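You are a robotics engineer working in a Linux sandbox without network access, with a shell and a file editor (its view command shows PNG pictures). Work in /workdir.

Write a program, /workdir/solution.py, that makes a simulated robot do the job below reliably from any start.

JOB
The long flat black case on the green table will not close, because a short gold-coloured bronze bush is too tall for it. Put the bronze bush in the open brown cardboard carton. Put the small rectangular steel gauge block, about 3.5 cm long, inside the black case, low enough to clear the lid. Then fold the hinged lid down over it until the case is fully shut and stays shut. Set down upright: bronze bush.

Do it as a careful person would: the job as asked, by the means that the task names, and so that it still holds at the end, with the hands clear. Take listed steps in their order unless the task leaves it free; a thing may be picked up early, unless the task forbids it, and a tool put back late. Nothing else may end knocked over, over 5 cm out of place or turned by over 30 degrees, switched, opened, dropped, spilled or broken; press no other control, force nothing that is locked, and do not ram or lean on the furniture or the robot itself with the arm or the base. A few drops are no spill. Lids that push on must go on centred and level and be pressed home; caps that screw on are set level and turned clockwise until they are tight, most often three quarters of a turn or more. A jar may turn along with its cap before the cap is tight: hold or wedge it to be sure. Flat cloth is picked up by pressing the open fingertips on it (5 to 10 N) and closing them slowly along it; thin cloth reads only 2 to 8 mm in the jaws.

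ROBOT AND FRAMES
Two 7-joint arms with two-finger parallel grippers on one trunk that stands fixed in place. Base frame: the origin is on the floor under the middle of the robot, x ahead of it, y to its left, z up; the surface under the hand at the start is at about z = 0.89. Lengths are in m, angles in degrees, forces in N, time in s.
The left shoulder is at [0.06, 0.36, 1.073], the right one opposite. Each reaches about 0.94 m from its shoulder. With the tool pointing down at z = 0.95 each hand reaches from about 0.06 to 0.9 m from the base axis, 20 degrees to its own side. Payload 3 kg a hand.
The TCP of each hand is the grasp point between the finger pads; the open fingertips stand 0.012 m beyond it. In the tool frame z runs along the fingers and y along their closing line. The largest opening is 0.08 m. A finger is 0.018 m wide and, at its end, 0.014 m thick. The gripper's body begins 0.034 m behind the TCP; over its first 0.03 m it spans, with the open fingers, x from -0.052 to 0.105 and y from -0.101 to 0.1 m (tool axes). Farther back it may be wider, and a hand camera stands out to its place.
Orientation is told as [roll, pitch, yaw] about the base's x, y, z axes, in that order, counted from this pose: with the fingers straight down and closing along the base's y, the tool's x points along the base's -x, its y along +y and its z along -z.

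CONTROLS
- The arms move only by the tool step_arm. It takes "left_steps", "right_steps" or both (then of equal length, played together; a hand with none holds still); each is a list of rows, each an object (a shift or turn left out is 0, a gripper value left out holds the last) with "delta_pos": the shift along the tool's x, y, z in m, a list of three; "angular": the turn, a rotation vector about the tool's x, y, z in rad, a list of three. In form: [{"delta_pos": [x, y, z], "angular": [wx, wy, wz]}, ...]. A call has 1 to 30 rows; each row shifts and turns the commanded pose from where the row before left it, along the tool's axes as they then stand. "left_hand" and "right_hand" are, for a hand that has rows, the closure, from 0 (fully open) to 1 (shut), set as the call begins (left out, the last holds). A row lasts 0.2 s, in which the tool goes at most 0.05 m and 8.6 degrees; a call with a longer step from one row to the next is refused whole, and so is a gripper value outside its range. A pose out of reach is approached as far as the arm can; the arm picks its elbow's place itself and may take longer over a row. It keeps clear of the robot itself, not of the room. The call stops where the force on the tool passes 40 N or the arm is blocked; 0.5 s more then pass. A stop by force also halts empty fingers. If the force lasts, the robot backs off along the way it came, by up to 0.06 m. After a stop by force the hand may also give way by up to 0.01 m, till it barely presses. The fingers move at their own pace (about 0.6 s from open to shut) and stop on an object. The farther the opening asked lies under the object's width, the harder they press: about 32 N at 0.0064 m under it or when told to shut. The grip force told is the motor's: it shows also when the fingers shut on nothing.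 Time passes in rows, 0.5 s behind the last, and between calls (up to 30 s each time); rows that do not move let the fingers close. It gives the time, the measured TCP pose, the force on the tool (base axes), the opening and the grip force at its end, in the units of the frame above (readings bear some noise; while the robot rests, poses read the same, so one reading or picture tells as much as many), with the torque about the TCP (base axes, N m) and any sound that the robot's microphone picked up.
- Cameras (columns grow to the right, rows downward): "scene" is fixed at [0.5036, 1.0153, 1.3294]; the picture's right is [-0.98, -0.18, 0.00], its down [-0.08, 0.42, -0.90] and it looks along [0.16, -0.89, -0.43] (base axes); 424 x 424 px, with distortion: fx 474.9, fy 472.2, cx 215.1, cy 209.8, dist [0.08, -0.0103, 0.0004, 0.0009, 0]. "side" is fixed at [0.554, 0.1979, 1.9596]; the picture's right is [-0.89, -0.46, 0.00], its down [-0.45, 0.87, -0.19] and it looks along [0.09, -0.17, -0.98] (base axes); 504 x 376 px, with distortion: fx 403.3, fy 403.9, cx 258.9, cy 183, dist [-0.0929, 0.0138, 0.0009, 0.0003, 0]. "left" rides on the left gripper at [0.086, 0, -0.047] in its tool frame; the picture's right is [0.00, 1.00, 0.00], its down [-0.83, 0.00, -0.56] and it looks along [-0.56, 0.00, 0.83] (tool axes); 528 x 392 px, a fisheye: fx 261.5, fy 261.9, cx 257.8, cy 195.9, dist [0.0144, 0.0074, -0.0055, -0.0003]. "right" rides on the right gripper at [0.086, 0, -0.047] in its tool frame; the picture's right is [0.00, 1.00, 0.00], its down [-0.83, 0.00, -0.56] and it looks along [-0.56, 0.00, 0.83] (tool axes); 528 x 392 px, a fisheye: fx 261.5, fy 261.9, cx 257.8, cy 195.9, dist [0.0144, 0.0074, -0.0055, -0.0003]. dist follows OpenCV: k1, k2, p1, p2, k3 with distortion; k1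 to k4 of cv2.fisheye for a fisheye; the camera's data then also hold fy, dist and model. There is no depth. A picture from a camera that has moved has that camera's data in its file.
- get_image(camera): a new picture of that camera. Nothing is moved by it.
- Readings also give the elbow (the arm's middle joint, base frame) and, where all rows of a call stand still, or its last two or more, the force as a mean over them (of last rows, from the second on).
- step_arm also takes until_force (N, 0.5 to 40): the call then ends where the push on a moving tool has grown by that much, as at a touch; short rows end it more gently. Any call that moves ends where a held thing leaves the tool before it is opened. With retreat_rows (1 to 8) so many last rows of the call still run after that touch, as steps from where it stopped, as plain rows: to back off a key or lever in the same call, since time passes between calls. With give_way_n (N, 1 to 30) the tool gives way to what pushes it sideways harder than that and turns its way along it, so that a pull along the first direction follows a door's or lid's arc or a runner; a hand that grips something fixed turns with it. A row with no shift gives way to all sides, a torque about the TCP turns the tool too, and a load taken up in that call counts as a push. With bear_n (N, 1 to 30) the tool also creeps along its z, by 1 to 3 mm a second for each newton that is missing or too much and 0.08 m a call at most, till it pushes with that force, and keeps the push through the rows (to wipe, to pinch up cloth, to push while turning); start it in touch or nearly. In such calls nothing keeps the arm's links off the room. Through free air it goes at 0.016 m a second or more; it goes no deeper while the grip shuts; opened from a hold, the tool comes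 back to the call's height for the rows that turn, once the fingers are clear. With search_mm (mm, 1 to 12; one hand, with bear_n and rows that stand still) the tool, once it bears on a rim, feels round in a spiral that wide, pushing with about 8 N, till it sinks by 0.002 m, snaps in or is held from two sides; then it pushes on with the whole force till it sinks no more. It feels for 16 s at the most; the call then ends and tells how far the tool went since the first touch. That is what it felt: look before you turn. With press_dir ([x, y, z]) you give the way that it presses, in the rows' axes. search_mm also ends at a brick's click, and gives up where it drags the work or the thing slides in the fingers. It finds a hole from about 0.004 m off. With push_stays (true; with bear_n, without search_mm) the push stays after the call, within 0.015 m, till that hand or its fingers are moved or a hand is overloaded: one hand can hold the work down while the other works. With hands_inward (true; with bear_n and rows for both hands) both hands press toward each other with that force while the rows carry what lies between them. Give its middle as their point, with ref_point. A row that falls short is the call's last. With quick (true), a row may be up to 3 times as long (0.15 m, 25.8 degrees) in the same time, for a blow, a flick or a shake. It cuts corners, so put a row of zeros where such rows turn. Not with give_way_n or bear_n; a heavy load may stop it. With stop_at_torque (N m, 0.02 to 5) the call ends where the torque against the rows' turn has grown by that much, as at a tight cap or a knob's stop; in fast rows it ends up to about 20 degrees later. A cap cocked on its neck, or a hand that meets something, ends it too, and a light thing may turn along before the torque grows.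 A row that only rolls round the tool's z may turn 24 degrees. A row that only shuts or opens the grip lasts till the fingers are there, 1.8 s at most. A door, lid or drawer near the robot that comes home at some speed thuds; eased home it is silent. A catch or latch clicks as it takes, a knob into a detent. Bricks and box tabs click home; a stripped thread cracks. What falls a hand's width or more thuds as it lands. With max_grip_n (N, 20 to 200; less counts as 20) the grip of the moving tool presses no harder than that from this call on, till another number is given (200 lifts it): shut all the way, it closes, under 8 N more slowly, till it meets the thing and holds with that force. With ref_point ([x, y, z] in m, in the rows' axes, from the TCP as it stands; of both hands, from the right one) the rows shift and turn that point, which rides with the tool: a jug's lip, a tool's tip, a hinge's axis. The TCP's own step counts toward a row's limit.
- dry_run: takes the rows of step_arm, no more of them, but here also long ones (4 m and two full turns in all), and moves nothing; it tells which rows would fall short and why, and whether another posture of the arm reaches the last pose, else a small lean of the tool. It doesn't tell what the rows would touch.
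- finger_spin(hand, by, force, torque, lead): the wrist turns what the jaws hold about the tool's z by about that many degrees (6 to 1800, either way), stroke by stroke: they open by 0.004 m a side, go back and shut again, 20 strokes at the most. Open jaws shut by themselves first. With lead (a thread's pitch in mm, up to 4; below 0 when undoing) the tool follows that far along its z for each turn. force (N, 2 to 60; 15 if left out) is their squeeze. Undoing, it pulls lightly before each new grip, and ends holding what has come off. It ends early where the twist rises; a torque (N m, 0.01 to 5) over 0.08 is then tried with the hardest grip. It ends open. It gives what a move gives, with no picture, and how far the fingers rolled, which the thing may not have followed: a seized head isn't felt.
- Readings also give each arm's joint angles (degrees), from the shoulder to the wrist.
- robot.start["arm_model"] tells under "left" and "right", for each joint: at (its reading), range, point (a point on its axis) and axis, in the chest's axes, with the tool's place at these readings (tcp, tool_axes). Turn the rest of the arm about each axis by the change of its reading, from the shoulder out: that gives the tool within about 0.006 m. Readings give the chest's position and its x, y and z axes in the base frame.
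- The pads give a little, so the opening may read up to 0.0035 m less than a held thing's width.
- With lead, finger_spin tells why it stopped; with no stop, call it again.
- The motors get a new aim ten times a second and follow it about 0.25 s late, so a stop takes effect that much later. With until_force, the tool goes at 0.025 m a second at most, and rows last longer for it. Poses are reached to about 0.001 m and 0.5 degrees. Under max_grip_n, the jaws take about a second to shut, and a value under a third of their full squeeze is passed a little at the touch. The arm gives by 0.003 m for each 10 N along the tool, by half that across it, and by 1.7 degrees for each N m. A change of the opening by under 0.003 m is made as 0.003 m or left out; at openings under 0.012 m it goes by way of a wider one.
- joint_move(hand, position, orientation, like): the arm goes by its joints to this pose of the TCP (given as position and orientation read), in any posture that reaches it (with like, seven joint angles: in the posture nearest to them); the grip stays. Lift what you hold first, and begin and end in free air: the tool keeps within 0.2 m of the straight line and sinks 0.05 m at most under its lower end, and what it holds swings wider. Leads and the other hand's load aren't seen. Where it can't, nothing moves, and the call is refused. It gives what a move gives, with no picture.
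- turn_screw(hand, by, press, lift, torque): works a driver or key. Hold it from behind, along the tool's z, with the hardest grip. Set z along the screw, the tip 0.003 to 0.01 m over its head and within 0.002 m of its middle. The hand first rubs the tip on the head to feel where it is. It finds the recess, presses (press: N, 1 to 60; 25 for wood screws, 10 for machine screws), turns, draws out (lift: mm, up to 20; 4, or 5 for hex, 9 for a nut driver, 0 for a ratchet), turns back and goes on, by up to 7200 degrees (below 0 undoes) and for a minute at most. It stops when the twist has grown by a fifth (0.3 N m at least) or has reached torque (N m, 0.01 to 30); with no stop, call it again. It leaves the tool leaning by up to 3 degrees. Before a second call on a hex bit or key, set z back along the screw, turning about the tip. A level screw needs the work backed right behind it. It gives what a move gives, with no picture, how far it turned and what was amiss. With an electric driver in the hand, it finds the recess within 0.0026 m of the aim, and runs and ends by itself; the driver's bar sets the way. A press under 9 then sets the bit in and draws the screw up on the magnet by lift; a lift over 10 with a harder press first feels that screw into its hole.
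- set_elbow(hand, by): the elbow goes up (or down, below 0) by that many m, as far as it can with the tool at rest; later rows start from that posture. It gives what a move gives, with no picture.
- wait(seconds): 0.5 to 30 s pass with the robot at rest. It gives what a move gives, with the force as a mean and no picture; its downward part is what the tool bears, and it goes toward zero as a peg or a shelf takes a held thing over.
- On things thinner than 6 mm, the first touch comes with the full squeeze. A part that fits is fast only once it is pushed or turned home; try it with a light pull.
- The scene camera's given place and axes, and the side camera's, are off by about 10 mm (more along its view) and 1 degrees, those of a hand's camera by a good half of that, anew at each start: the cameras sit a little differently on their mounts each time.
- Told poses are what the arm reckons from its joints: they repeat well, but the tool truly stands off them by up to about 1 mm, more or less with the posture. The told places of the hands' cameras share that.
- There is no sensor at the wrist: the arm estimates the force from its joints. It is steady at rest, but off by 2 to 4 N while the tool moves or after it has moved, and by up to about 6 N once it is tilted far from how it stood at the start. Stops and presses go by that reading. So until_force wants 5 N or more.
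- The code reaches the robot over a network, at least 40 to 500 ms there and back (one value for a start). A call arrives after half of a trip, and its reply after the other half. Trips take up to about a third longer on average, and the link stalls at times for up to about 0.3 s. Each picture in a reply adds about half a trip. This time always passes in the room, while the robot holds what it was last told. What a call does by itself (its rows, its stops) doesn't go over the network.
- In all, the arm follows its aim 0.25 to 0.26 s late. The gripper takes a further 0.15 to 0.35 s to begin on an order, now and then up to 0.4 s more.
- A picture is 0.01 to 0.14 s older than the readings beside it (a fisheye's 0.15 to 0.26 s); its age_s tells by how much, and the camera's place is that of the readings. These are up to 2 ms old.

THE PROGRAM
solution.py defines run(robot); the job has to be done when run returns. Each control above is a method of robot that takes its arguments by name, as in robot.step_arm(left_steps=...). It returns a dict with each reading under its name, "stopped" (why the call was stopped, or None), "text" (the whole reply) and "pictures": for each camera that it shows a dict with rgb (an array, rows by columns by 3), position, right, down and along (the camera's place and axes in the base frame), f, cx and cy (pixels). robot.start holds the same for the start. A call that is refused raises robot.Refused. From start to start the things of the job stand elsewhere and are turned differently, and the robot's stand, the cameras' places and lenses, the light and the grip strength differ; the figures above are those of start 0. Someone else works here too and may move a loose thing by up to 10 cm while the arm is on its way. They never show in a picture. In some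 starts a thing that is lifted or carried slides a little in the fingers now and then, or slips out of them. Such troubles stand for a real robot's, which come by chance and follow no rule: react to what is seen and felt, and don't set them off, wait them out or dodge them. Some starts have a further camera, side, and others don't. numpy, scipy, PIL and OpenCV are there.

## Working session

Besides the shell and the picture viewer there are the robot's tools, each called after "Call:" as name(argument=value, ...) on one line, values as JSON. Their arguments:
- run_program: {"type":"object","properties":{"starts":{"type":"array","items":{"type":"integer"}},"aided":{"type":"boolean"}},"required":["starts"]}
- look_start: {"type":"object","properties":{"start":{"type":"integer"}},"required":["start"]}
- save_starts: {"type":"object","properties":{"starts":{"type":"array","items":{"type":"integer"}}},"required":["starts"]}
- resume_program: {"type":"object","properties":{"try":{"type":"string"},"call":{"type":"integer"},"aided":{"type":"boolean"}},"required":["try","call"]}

Start 0 reads:
t: 0.0
left_position: [0.4766, 0.2569, 1.1721]
left_orientation: [0.0, 0.0, 0.0]
left_ft_force: [0.0, 0.0, 0.0]
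left_torque: [0.0, 0.0, 0.0]
left_gripper_width: 0.0799
left_grasp_force: 0.1
left_joint angles: [5.2, -23.9, 7.4, 128.1, 3.1, 75.6, 11.2]
left_elbow: [0.006, 0.3539, 1.3951]
right_position: [0.5295, -0.2541, 1.183]
right_orientation: [0.1, -0.1, 0.0]
right_ft_force: [0.0, 0.0, 0.0]
right_torque: [0.0, 0.0, 0.0]
right_gripper_width: 0.0799
right_grasp_force: 0.1
right_joint angles: [6.4, -14.7, 5.6, 118.1, 1.5, 76.4, 11.4]
right_elbow: [0.059, -0.352, 1.3989]
chest position: [-0.0002, 0.0, 1.0731]
chest axes: [[1.0, 0.0004, 0.0], [-0.0004, 1.0, 0.0], [0.0, 0.0, 1.0]]
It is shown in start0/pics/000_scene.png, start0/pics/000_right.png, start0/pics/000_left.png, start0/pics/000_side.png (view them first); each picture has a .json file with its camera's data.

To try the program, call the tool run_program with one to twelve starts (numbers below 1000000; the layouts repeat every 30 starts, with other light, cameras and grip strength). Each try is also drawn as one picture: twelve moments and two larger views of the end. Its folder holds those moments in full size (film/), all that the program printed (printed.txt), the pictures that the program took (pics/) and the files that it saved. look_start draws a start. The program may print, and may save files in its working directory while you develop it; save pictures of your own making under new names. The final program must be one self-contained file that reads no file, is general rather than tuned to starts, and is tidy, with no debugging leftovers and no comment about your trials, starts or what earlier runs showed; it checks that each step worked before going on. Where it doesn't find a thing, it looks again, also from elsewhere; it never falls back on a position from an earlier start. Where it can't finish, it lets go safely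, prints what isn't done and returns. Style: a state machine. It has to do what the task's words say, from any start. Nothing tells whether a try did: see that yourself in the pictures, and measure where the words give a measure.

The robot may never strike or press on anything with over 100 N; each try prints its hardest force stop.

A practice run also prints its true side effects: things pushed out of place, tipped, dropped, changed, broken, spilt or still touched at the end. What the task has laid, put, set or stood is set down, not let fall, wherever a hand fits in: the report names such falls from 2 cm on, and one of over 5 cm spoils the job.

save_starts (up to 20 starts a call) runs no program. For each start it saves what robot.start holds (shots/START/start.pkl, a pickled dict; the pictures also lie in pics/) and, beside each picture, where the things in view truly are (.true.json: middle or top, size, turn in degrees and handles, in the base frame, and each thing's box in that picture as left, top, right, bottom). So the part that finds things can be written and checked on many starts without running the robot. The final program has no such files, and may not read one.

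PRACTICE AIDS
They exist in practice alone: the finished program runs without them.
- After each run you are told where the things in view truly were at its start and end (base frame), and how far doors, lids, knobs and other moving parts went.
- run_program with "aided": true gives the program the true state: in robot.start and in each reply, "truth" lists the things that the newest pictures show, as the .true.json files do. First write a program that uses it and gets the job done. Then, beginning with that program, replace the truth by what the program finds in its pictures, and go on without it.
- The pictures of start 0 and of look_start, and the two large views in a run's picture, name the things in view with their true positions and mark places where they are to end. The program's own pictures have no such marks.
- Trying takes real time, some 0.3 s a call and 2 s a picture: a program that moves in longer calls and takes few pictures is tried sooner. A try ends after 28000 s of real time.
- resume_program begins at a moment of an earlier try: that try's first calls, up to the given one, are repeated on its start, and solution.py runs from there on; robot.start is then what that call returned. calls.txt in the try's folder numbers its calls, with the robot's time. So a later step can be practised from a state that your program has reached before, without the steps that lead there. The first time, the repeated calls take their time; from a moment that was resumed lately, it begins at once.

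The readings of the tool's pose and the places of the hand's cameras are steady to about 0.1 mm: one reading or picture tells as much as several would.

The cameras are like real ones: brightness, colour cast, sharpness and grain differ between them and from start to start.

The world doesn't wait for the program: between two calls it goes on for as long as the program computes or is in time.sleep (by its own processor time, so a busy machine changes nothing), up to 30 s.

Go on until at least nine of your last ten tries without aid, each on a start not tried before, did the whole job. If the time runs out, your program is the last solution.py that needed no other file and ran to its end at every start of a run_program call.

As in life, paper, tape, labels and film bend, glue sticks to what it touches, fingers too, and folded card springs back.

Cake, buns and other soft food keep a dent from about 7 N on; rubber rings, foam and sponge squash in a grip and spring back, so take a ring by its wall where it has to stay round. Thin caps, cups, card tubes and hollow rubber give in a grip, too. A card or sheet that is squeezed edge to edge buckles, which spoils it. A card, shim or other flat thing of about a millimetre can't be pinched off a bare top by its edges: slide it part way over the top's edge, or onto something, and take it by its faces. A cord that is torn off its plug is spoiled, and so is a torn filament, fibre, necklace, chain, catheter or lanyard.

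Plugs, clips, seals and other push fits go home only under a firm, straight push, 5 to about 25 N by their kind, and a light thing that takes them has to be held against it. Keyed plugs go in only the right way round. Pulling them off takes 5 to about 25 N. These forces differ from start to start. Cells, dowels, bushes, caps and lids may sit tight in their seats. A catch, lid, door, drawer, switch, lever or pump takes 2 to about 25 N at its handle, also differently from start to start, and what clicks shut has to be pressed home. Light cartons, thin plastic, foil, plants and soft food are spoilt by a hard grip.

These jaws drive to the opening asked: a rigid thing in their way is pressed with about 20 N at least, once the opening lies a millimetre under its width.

```bash
cd /workdir; ls -laR . | head -50; for f in start0/pics/*.json; do echo $f; cat $f; echo; done; nproc; python3 -c "import cv2, scipy, numpy; print(cv2.__version__, scipy.__version__, numpy.__version__)"; python3 --version
```

```text
.:
total 16
drwxr-xr-x  4 agent agent 4096 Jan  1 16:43 .
drwxr-xr-x 22 root  root  4096 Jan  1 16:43 ..
drwxr-xr-x  2 agent agent 4096 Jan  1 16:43 pics
drwxr-xr-x  3 agent agent 4096 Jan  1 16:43 start0

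./pics:
total 8
drwxr-xr-x 2 agent agent 4096 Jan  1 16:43 .
drwxr-xr-x 4 agent agent 4096 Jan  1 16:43 ..

./start0:
total 12
drwxr-xr-x 3 agent agent 4096 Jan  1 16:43 .
drwxr-xr-x 4 agent agent 4096 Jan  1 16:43 ..
drwxr-xr-x 2 agent agent 4096 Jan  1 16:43 pics

./start0/pics:
total 1164
drwxr-xr-x 2 agent agent   4096 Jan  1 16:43 .
drwxr-xr-x 3 agent agent   4096 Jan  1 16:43 ..
-rw-r--r-- 1 agent agent    270 Jan  1  1970 000_left.json
-rw-r--r-- 1 agent agent 286216 Jan  1  1970 000_left.png
-rw-r--r-- 1 agent agent    271 Jan  1  1970 000_right.json
-rw-r--r-- 1 agent agent 302481 Jan  1  1970 000_right.png
-rw-r--r-- 1 agent agent    275 Jan  1  1970 000_scene.json
-rw-r--r-- 1 agent agent 277184 Jan  1  1970 000_scene.png
-rw-r--r-- 1 agent agent    273 Jan  1  1970 000_side.json
-rw-r--r-- 1 agent agent 297192 Jan  1  1970 000_side.png
start0/pics/000_left.json
{"position": [0.3902, 0.2565, 1.2192], "right": [-0.0004, 1.0, -0.0], "down": [0.8274, 0.0003, 0.5616], "along": [0.5616, 0.0001, -0.8274], "f": 261.5, "cx": 257.8, "cy": 195.9, "fy": 261.9, "dist": [0.0144, 0.0074, -0.0055, -0.0003], "model": "fisheye", "age_s": 0.193}
start0/pics/000_right.json
{"position": [0.4441, -0.2543, 1.23], "right": [0.0006, 1.0, 0.0019], "down": [0.8266, -0.0015, 0.5627], "along": [0.5627, 0.0013, -0.8266], "f": 261.5, "cx": 257.8, "cy": 195.9, "fy": 261.9, "dist": [0.0144, 0.0074, -0.0055, -0.0003], "model": "fisheye", "age_s": 0.225}
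start0/pics/000_scene.json
{"position": [0.5036, 1.0153, 1.3294], "right": [-0.9843, -0.1764, 0.0], "down": [-0.0757, 0.4221, -0.9034], "along": [0.1594, -0.8892, -0.4289], "f": 474.9, "cx": 215.1, "cy": 209.8, "fy": 472.2, "dist": [0.08, -0.0103, 0.0004, 0.0009, 0], "model": "radial", "age_s": 0.029}
start0/pics/000_side.json
{"position": [0.554, 0.1979, 1.9596], "right": [-0.8905, -0.455, 0.0], "down": [-0.4466, 0.8741, -0.1909], "along": [0.0869, -0.17, -0.9816], "f": 403.3, "cx": 258.9, "cy": 183.0, "fy": 403.9, "dist": [-0.0929, 0.0138, 0.0009, 0.0003, 0], "model": "radial", "age_s": 0.036}
2
4.12.0 1.16.1 2.3.5
Python 3.13.15
```

View /workdir/start0/pics/000_scene.png

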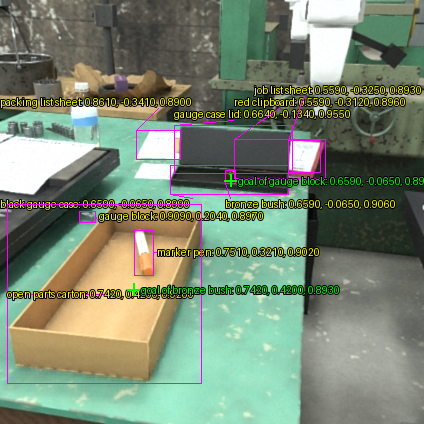

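View /workdir/start0/pics/000_right.png

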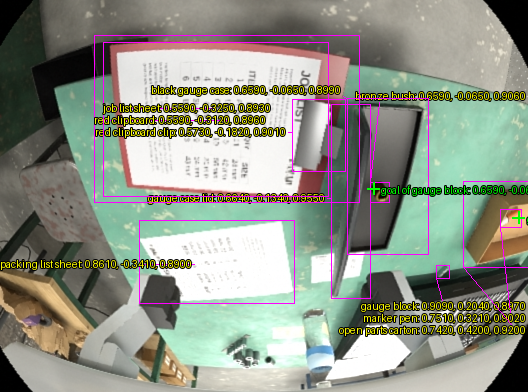

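View /workdir/start0/pics/000_left.png

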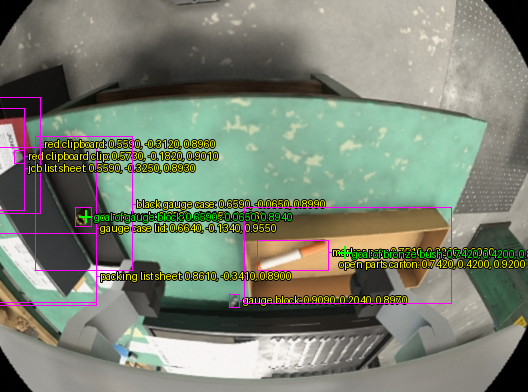

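View /workdir/start0/pics/000_side.png

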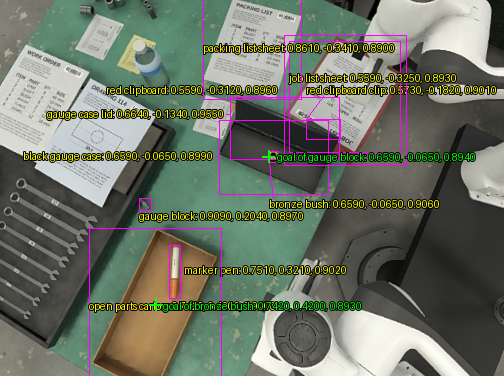

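Call:
save_starts(starts=[0,1,2,3,4,5,6,7,8,9,10,11,12,13,14,15,16,17,18,19])

```text
shots/0: start.pkl, pics/000_scene.true.json, pics/000_right.true.json, pics/000_left.true.json, pics/000_side.true.json
shots/1: start.pkl, pics/000_scene.true.json, pics/000_right.true.json, pics/000_left.true.json, pics/000_side.true.json
shots/2: start.pkl, pics/000_scene.true.json, pics/000_right.true.json, pics/000_left.true.json, pics/000_side.true.json
shots/3: start.pkl, pics/000_scene.true.json, pics/000_right.true.json, pics/000_left.true.json, pics/000_side.true.json
shots/4: start.pkl, pics/000_scene.true.json, pics/000_right.true.json, pics/000_left.true.json, pics/000_side.true.json
shots/5: start.pkl, pics/000_scene.true.json, pics/000_right.true.json, pics/000_left.true.json, pics/000_side.true.json
shots/6: start.pkl, pics/000_scene.true.json, pics/000_right.true.json, pics/000_left.true.json, pics/000_side.true.json
shots/7: start.pkl, pics/000_scene.true.json, pics/000_right.true.json, pics/000_left.true.json, pics/000_side.true.json
shots/8: start.pkl, pics/000_scene.true.json, pics/000_right.true.json, pics/000_left.true.json, pics/000_side.true.json
shots/9: start.pkl, pics/000_scene.true.json, pics/000_right.true.json, pics/000_left.true.json, pics/000_side.true.json
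shots/10: start.pkl, pics/000_scene.true.json, pics/000_right.true.json, pics/000_left.true.json, pics/000_side.true.json
shots/11: start.pkl, pics/000_scene.true.json, pics/000_right.true.json, pics/000_left.true.json, pics/000_side.true.json
shots/12: start.pkl, pics/000_scene.true.json, pics/000_right.true.json, pics/000_left.true.json, pics/000_side.true.json
shots/13: start.pkl, pics/000_scene.true.json, pics/000_right.true.json, pics/000_left.true.json, pics/000_side.true.json
shots/14: start.pkl, pics/000_scene.true.json, pics/000_right.true.json, pics/000_left.true.json, pics/000_side.true.json
shots/15: start.pkl, pics/000_scene.true.json, pics/000_right.true.json, pics/000_left.true.json, pics/000_side.true.json
shots/16: start.pkl, pics/000_scene.true.json, pics/000_right.true.json, pics/000_left.true.json, pics/000_side.true.json
shots/17: start.pkl, pics/000_scene.true.json, pics/000_right.true.json, pics/000_left.true.json, pics/000_side.true.json
shots/18: start.pkl, pics/000_scene.true.json, pics/000_right.true.json, pics/000_left.true.json, pics/000_side.true.json
shots/19: start.pkl, pics/000_scene.true.json, pics/000_right.true.json, pics/000_left.true.json, pics/000_side.true.json
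```

```bash
cd /workdir; ls shots shots/0 shots/0/pics; cat shots/0/pics/000_side.true.json; echo; python3 -c "
import pickle
s=pickle.load(open('shots/0/start.pkl','rb'))
for k,v in s.items():
    if k=='pictures':
        for c,p in v.items(): print(c,{a:(b if a!='rgb' else b.shape) for a,b in p.items()})
    else: print(k, v)
"
```

```text
shots:
0
1
10
11
12
13
14
15
16
17
18
19
2
3
4
5
6
7
8
9

shots/0:
pics
start.pkl

shots/0/pics:
000_left.json
000_left.png
000_left.true.json
000_right.json
000_right.png
000_right.true.json
000_scene.json
000_scene.png
000_scene.true.json
000_side.json
000_side.png
000_side.true.json
{"time_s": 0.0, "things": [{"name": "bronze bush", "centre": [0.659, -0.065, 0.906], "size": [0.023, 0.023, 0.025], "yaw": 90.0, "tilt": 0, "foot_top_z": [0.894, 0.919], "box": [269, 151, 278, 162]}, {"name": "parts carton", "top": [0.742, 0.42, 0.893], "size": [0.35, 0.16], "yaw": 93.0}, {"name": "gauge block", "centre": [0.909, 0.204, 0.897], "size": [0.009, 0.035, 0.014], "yaw": -111.0, "tilt": 0, "foot_top_z": [0.89, 0.904], "box": [139, 198, 151, 210]}, {"name": "gauge case", "top": [0.659, -0.065, 0.894], "size": [0.088, 0.268], "yaw": 93.0}, {"name": "gauge case lid", "centre": [0.664, -0.134, 0.955], "handles": [[0.812, -0.128, 0.955]], "moves": "turns", "axis": [1.0, 0.05, 0.0], "pivot": [0.662, -0.115, 0.908], "now": 105.0, "shut_open": [0.0, 105.0], "box": [230, 97, 339, 159]}, {"name": "red clipboard clip", "centre": [0.573, -0.182, 0.901], "handles": [[0.576, -0.156, 0.914]], "moves": "turns", "axis": [-0.99, 0.1, 0.0], "pivot": [0.574, -0.172, 0.902], "now": -0.0, "shut_open": [0.0, 28.0], "box": [306, 119, 340, 139]}, {"name": "red clipboard", "centre": [0.559, -0.312, 0.896], "size": [0.32, 0.23, 0.012], "yaw": 84.0, "tilt": 0, "foot_top_z":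 [0.89, 0.902], "box": [284, 35, 406, 165]}, {"name": "job list sheet", "centre": [0.559, -0.325, 0.893], "corners": [[0.441, -0.449, 0.893], [0.65, -0.47, 0.893], [0.677, -0.201, 0.893], [0.468, -0.181, 0.893]], "top_z": 0.894, "own_corners": [[0.441, -0.449, 0.893], [0.65, -0.47, 0.893], [0.677, -0.201, 0.893], [0.468, -0.181, 0.893]], "lies_open": 1.0, "box": [289, 41, 400, 152]}, {"name": "black gauge case", "centre": [0.659, -0.065, 0.899], "size": [0.1, 0.28, 0.018], "yaw": 93.0, "tilt": 0, "foot_top_z": [0.89, 0.908], "box": [219, 120, 328, 194]}, {"name": "marker pen", "centre": [0.751, 0.321, 0.902], "size": [0.135, 0.02, 0.018], "yaw": 116.0, "tilt": 0, "foot_top_z": [0.893, 0.911], "box": [169, 245, 180, 298]}, {"name": "open parts carton", "centre": [0.742, 0.42, 0.92], "size": [0.36, 0.17, 0.06], "yaw": 93.0, "tilt": 0, "foot_top_z": [0.89, 0.95], "box": [89, 228, 221, 385]}, {"name": "packing list sheet", "centre": [0.861, -0.341, 0.89], "corners": [[0.73, -0.223, 0.891], [0.778, -0.497, 0.89], [0.991, -0.46, 0.89], [0.943, -0.185, 0.89]], "top_z": 0.891, "own_corners": [[0.943, -0.185, 0.89], [0.73, -0.223, 0.891], [0.778, -0.497, 0.89], [0.991, -0.46, 0.89]], "lies_open": 1.0, "box": [203, -1, 301, 99]}]}
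stopped None
text t: 0.0
left_position: [0.4766, 0.2569, 1.1721]
left_orientation: [0.0, 0.0, 0.0]
left_ft_force: [0.0, 0.0, 0.0]
left_torque: [0.0, 0.0, 0.0]
left_gripper_width: 0.0799
left_grasp_force: 0.1
left_joint angles: [5.2, -23.9, 7.4, 128.1, 3.1, 75.6, 11.2]
left_elbow: [0.006, 0.3539, 1.3951]
right_position: [0.5295, -0.2541, 1.183]
right_orientation: [0.1, -0.1, 0.0]
right_ft_force: [0.0, 0.0, 0.0]
right_torque: [0.0, 0.0, 0.0]
right_gripper_width: 0.0799
right_grasp_force: 0.1
right_joint angles: [6.4, -14.7, 5.6, 118.1, 1.5, 76.4, 11.4]
right_elbow: [0.059, -0.352, 1.3989]
chest position: [-0.0002, 0.0, 1.0731]
chest axes: [[1.0, 0.0004, 0.0], [-0.0004, 1.0, 0.0], [0.0, 0.0, 1.0]]
t 0.0
left_position [0.4766, 0.2569, 1.1721]
left_orientation [0.0, 0.0, 0.0]
left_ft_force [0.0, 0.0, 0.0]
left_torque [0.0, 0.0, 0.0]
left_gripper_width 0.0799
left_grasp_force 0.1
left_joint angles [5.2, -23.9, 7.4, 128.1, 3.1, 75.6, 11.2]
left_elbow [0.006, 0.3539, 1.3951]
right_position [0.5295, -0.2541, 1.183]
right_orientation [0.1, -0.1, 0.0]
right_ft_force [0.0, 0.0, 0.0]
right_torque [0.0, 0.0, 0.0]
right_gripper_width 0.0799
right_grasp_force 0.1
right_joint angles [6.4, -14.7, 5.6, 118.1, 1.5, 76.4, 11.4]
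right_elbow [0.059, -0.352, 1.3989]
chest position [-0.0002, 0.0, 1.0731]
chest axes [[1.0, 0.0004, 0.0], [-0.0004, 1.0, 0.0], [0.0, 0.0, 1.0]]
scene {'position': array([0.5036, 1.0153, 1.3294]), 'right': array([-0.9843, -0.1764,  0.    ]), 'down': array([-0.0757,  0.4221, -0.9034]), 'along': array([ 0.1594, -0.8892, -0.4289]), 'f': 474.9, 'cx': 215.1, 'cy': 209.8, 'fy': 472.2, 'dist': array([ 0.08  , -0.0103,  0.0004,  0.0009,  0.    ]), 'model': 'radial', 'age_s': 0.029, 'rgb': (424, 424, 3)}
right {'position': array([ 0.4441, -0.2543,  1.23  ]), 'right': array([6.0e-04, 1.0e+00, 1.9e-03]), 'down': array([ 0.8266, -0.0015,  0.5627]), 'along': array([ 0.5627,  0.0013, -0.8266]), 'f': 261.5, 'cx': 257.8, 'cy': 195.9, 'fy': 261.9, 'dist': array([ 0.0144,  0.0074, -0.0055, -0.0003]), 'model': 'fisheye', 'age_s': 0.225, 'rgb': (392, 528, 3)}
left {'position': array([0.3902, 0.2565, 1.2192]), 'right': array([-4.e-04,  1.e+00, -0.e+00]), 'down': array([8.274e-01, 3.000e-04, 5.616e-01]), 'along': array([ 5.616e-01,  1.000e-04, -8.274e-01]), 'f': 261.5, 'cx': 257.8, 'cy': 195.9, 'fy': 261.9, 'dist': array([ 0.0144,  0.0074, -0.0055, -0.0003]), 'model': 'fisheye', 'age_s': 0.193, 'rgb': (392, 528, 3)}
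side {'position': array([0.554 , 0.1979, 1.9596]), 'right': array([-0.8905, -0.455 ,  0.    ]), 'down': array([-0.4466,  0.8741, -0.1909]), 'along': array([ 0.0869, -0.17  , -0.9816]), 'f': 403.3, 'cx': 258.9, 'cy': 183.0, 'fy': 403.9, 'dist': array([-0.0929,  0.0138,  0.0009,  0.0003,  0.    ]), 'model': 'radial', 'age_s': 0.036, 'rgb': (376, 504, 3)}
arm_model {'left': {'at': [5.18, -23.86, 7.4, 128.11, 3.1, 75.59, 11.2], 'range': [[-164.0, 164.0], [-99.0, 99.0], [-164.0, 164.0], [6.0, 174.0], [-164.0, 164.0], [-33.0, 179.0], [-209.0, 119.0]], 'point': [[0.06, 0.36, 0.0], [0.06, 0.36, 0.0], [-0.0673, 0.3715, 0.289], [0.0062, 0.3542, 0.3221], [0.3904, 0.2738, 0.3063], [0.3904, 0.2738, 0.3063], [0.4767, 0.2567, 0.1993]], 'axis': [[0.0, 0.0, -1.0], [0.0903, 0.9959, 0.0], [0.4029, -0.0365, -0.9145], [0.2068, 0.977, 0.0521], [-0.9502, 0.1878, 0.2488], [0.1939, 0.981, -0.0002], [0.0, 0.0002, 1.0]], 'slides': [False, False, False, False, False, False, False], 'tcp': [0.4767, 0.2567, 0.0993], 'tool_axes': [[-1.0, -0.0004, 0.0], [-0.0004, 1.0, -0.0002], [0.0, -0.0002, -1.0]]}, 'right': {'at': [6.36, -14.65, 5.6, 118.11, 1.54, 76.4, 11.44], 'range': [[-164.0, 164.0], [-99.0, 99.0], [-164.0, 164.0], [6.0, 174.0], [-164.0, 164.0], [-33.0, 179.0], [-209.0, 119.0]], 'point': [[0.06, -0.36, 0.0], [0.06, -0.36, 0.0], [-0.0194, -0.3689, 0.3057], [0.0586, -0.352, 0.3265], [0.443, -0.2721, 0.3169], [0.443, -0.2721, 0.3169], [0.5294, -0.2545, 0.21]], 'axis': [[0.0, 0.0, 1.0], [-0.1108, 0.9938, 0.0], [-0.2514, -0.028, 0.9675], [-0.2042, 0.9786, -0.0247], [0.9529, 0.1929, -0.2338], [-0.1981, 0.9802, 0.0015], [0.001, 0.0017, -1.0]], 'slides': [False, False, False, False, False, False, False], 'tcp': [0.5295, -0.2543, 0.11], 'tool_axes': [[-1.0, 0.0002, -0.001], [0.0002, 1.0, 0.0017], [0.001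, 0.0017, -1.0]]}}
```

Call:
save_starts(starts=[20,21,22,23,24,25,26,27,28,29])

```text
shots/20: start.pkl, pics/000_scene.true.json, pics/000_right.true.json, pics/000_left.true.json, pics/000_side.true.json
shots/21: start.pkl, pics/000_scene.true.json, pics/000_right.true.json, pics/000_left.true.json, pics/000_side.true.json
shots/22: start.pkl, pics/000_scene.true.json, pics/000_right.true.json, pics/000_left.true.json, pics/000_side.true.json
shots/23: start.pkl, pics/000_scene.true.json, pics/000_right.true.json, pics/000_left.true.json, pics/000_side.true.json
shots/24: start.pkl, pics/000_scene.true.json, pics/000_right.true.json, pics/000_left.true.json, pics/000_side.true.json
shots/25: start.pkl, pics/000_scene.true.json, pics/000_right.true.json, pics/000_left.true.json, pics/000_side.true.json
shots/26: start.pkl, pics/000_scene.true.json, pics/000_right.true.json, pics/000_left.true.json, pics/000_side.true.json
shots/27: start.pkl, pics/000_scene.true.json, pics/000_right.true.json, pics/000_left.true.json, pics/000_side.true.json
shots/28: start.pkl, pics/000_scene.true.json, pics/000_right.true.json, pics/000_left.true.json, pics/000_side.true.json
shots/29: start.pkl, pics/000_scene.true.json, pics/000_right.true.json, pics/000_left.true.json, pics/000_side.true.json
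```

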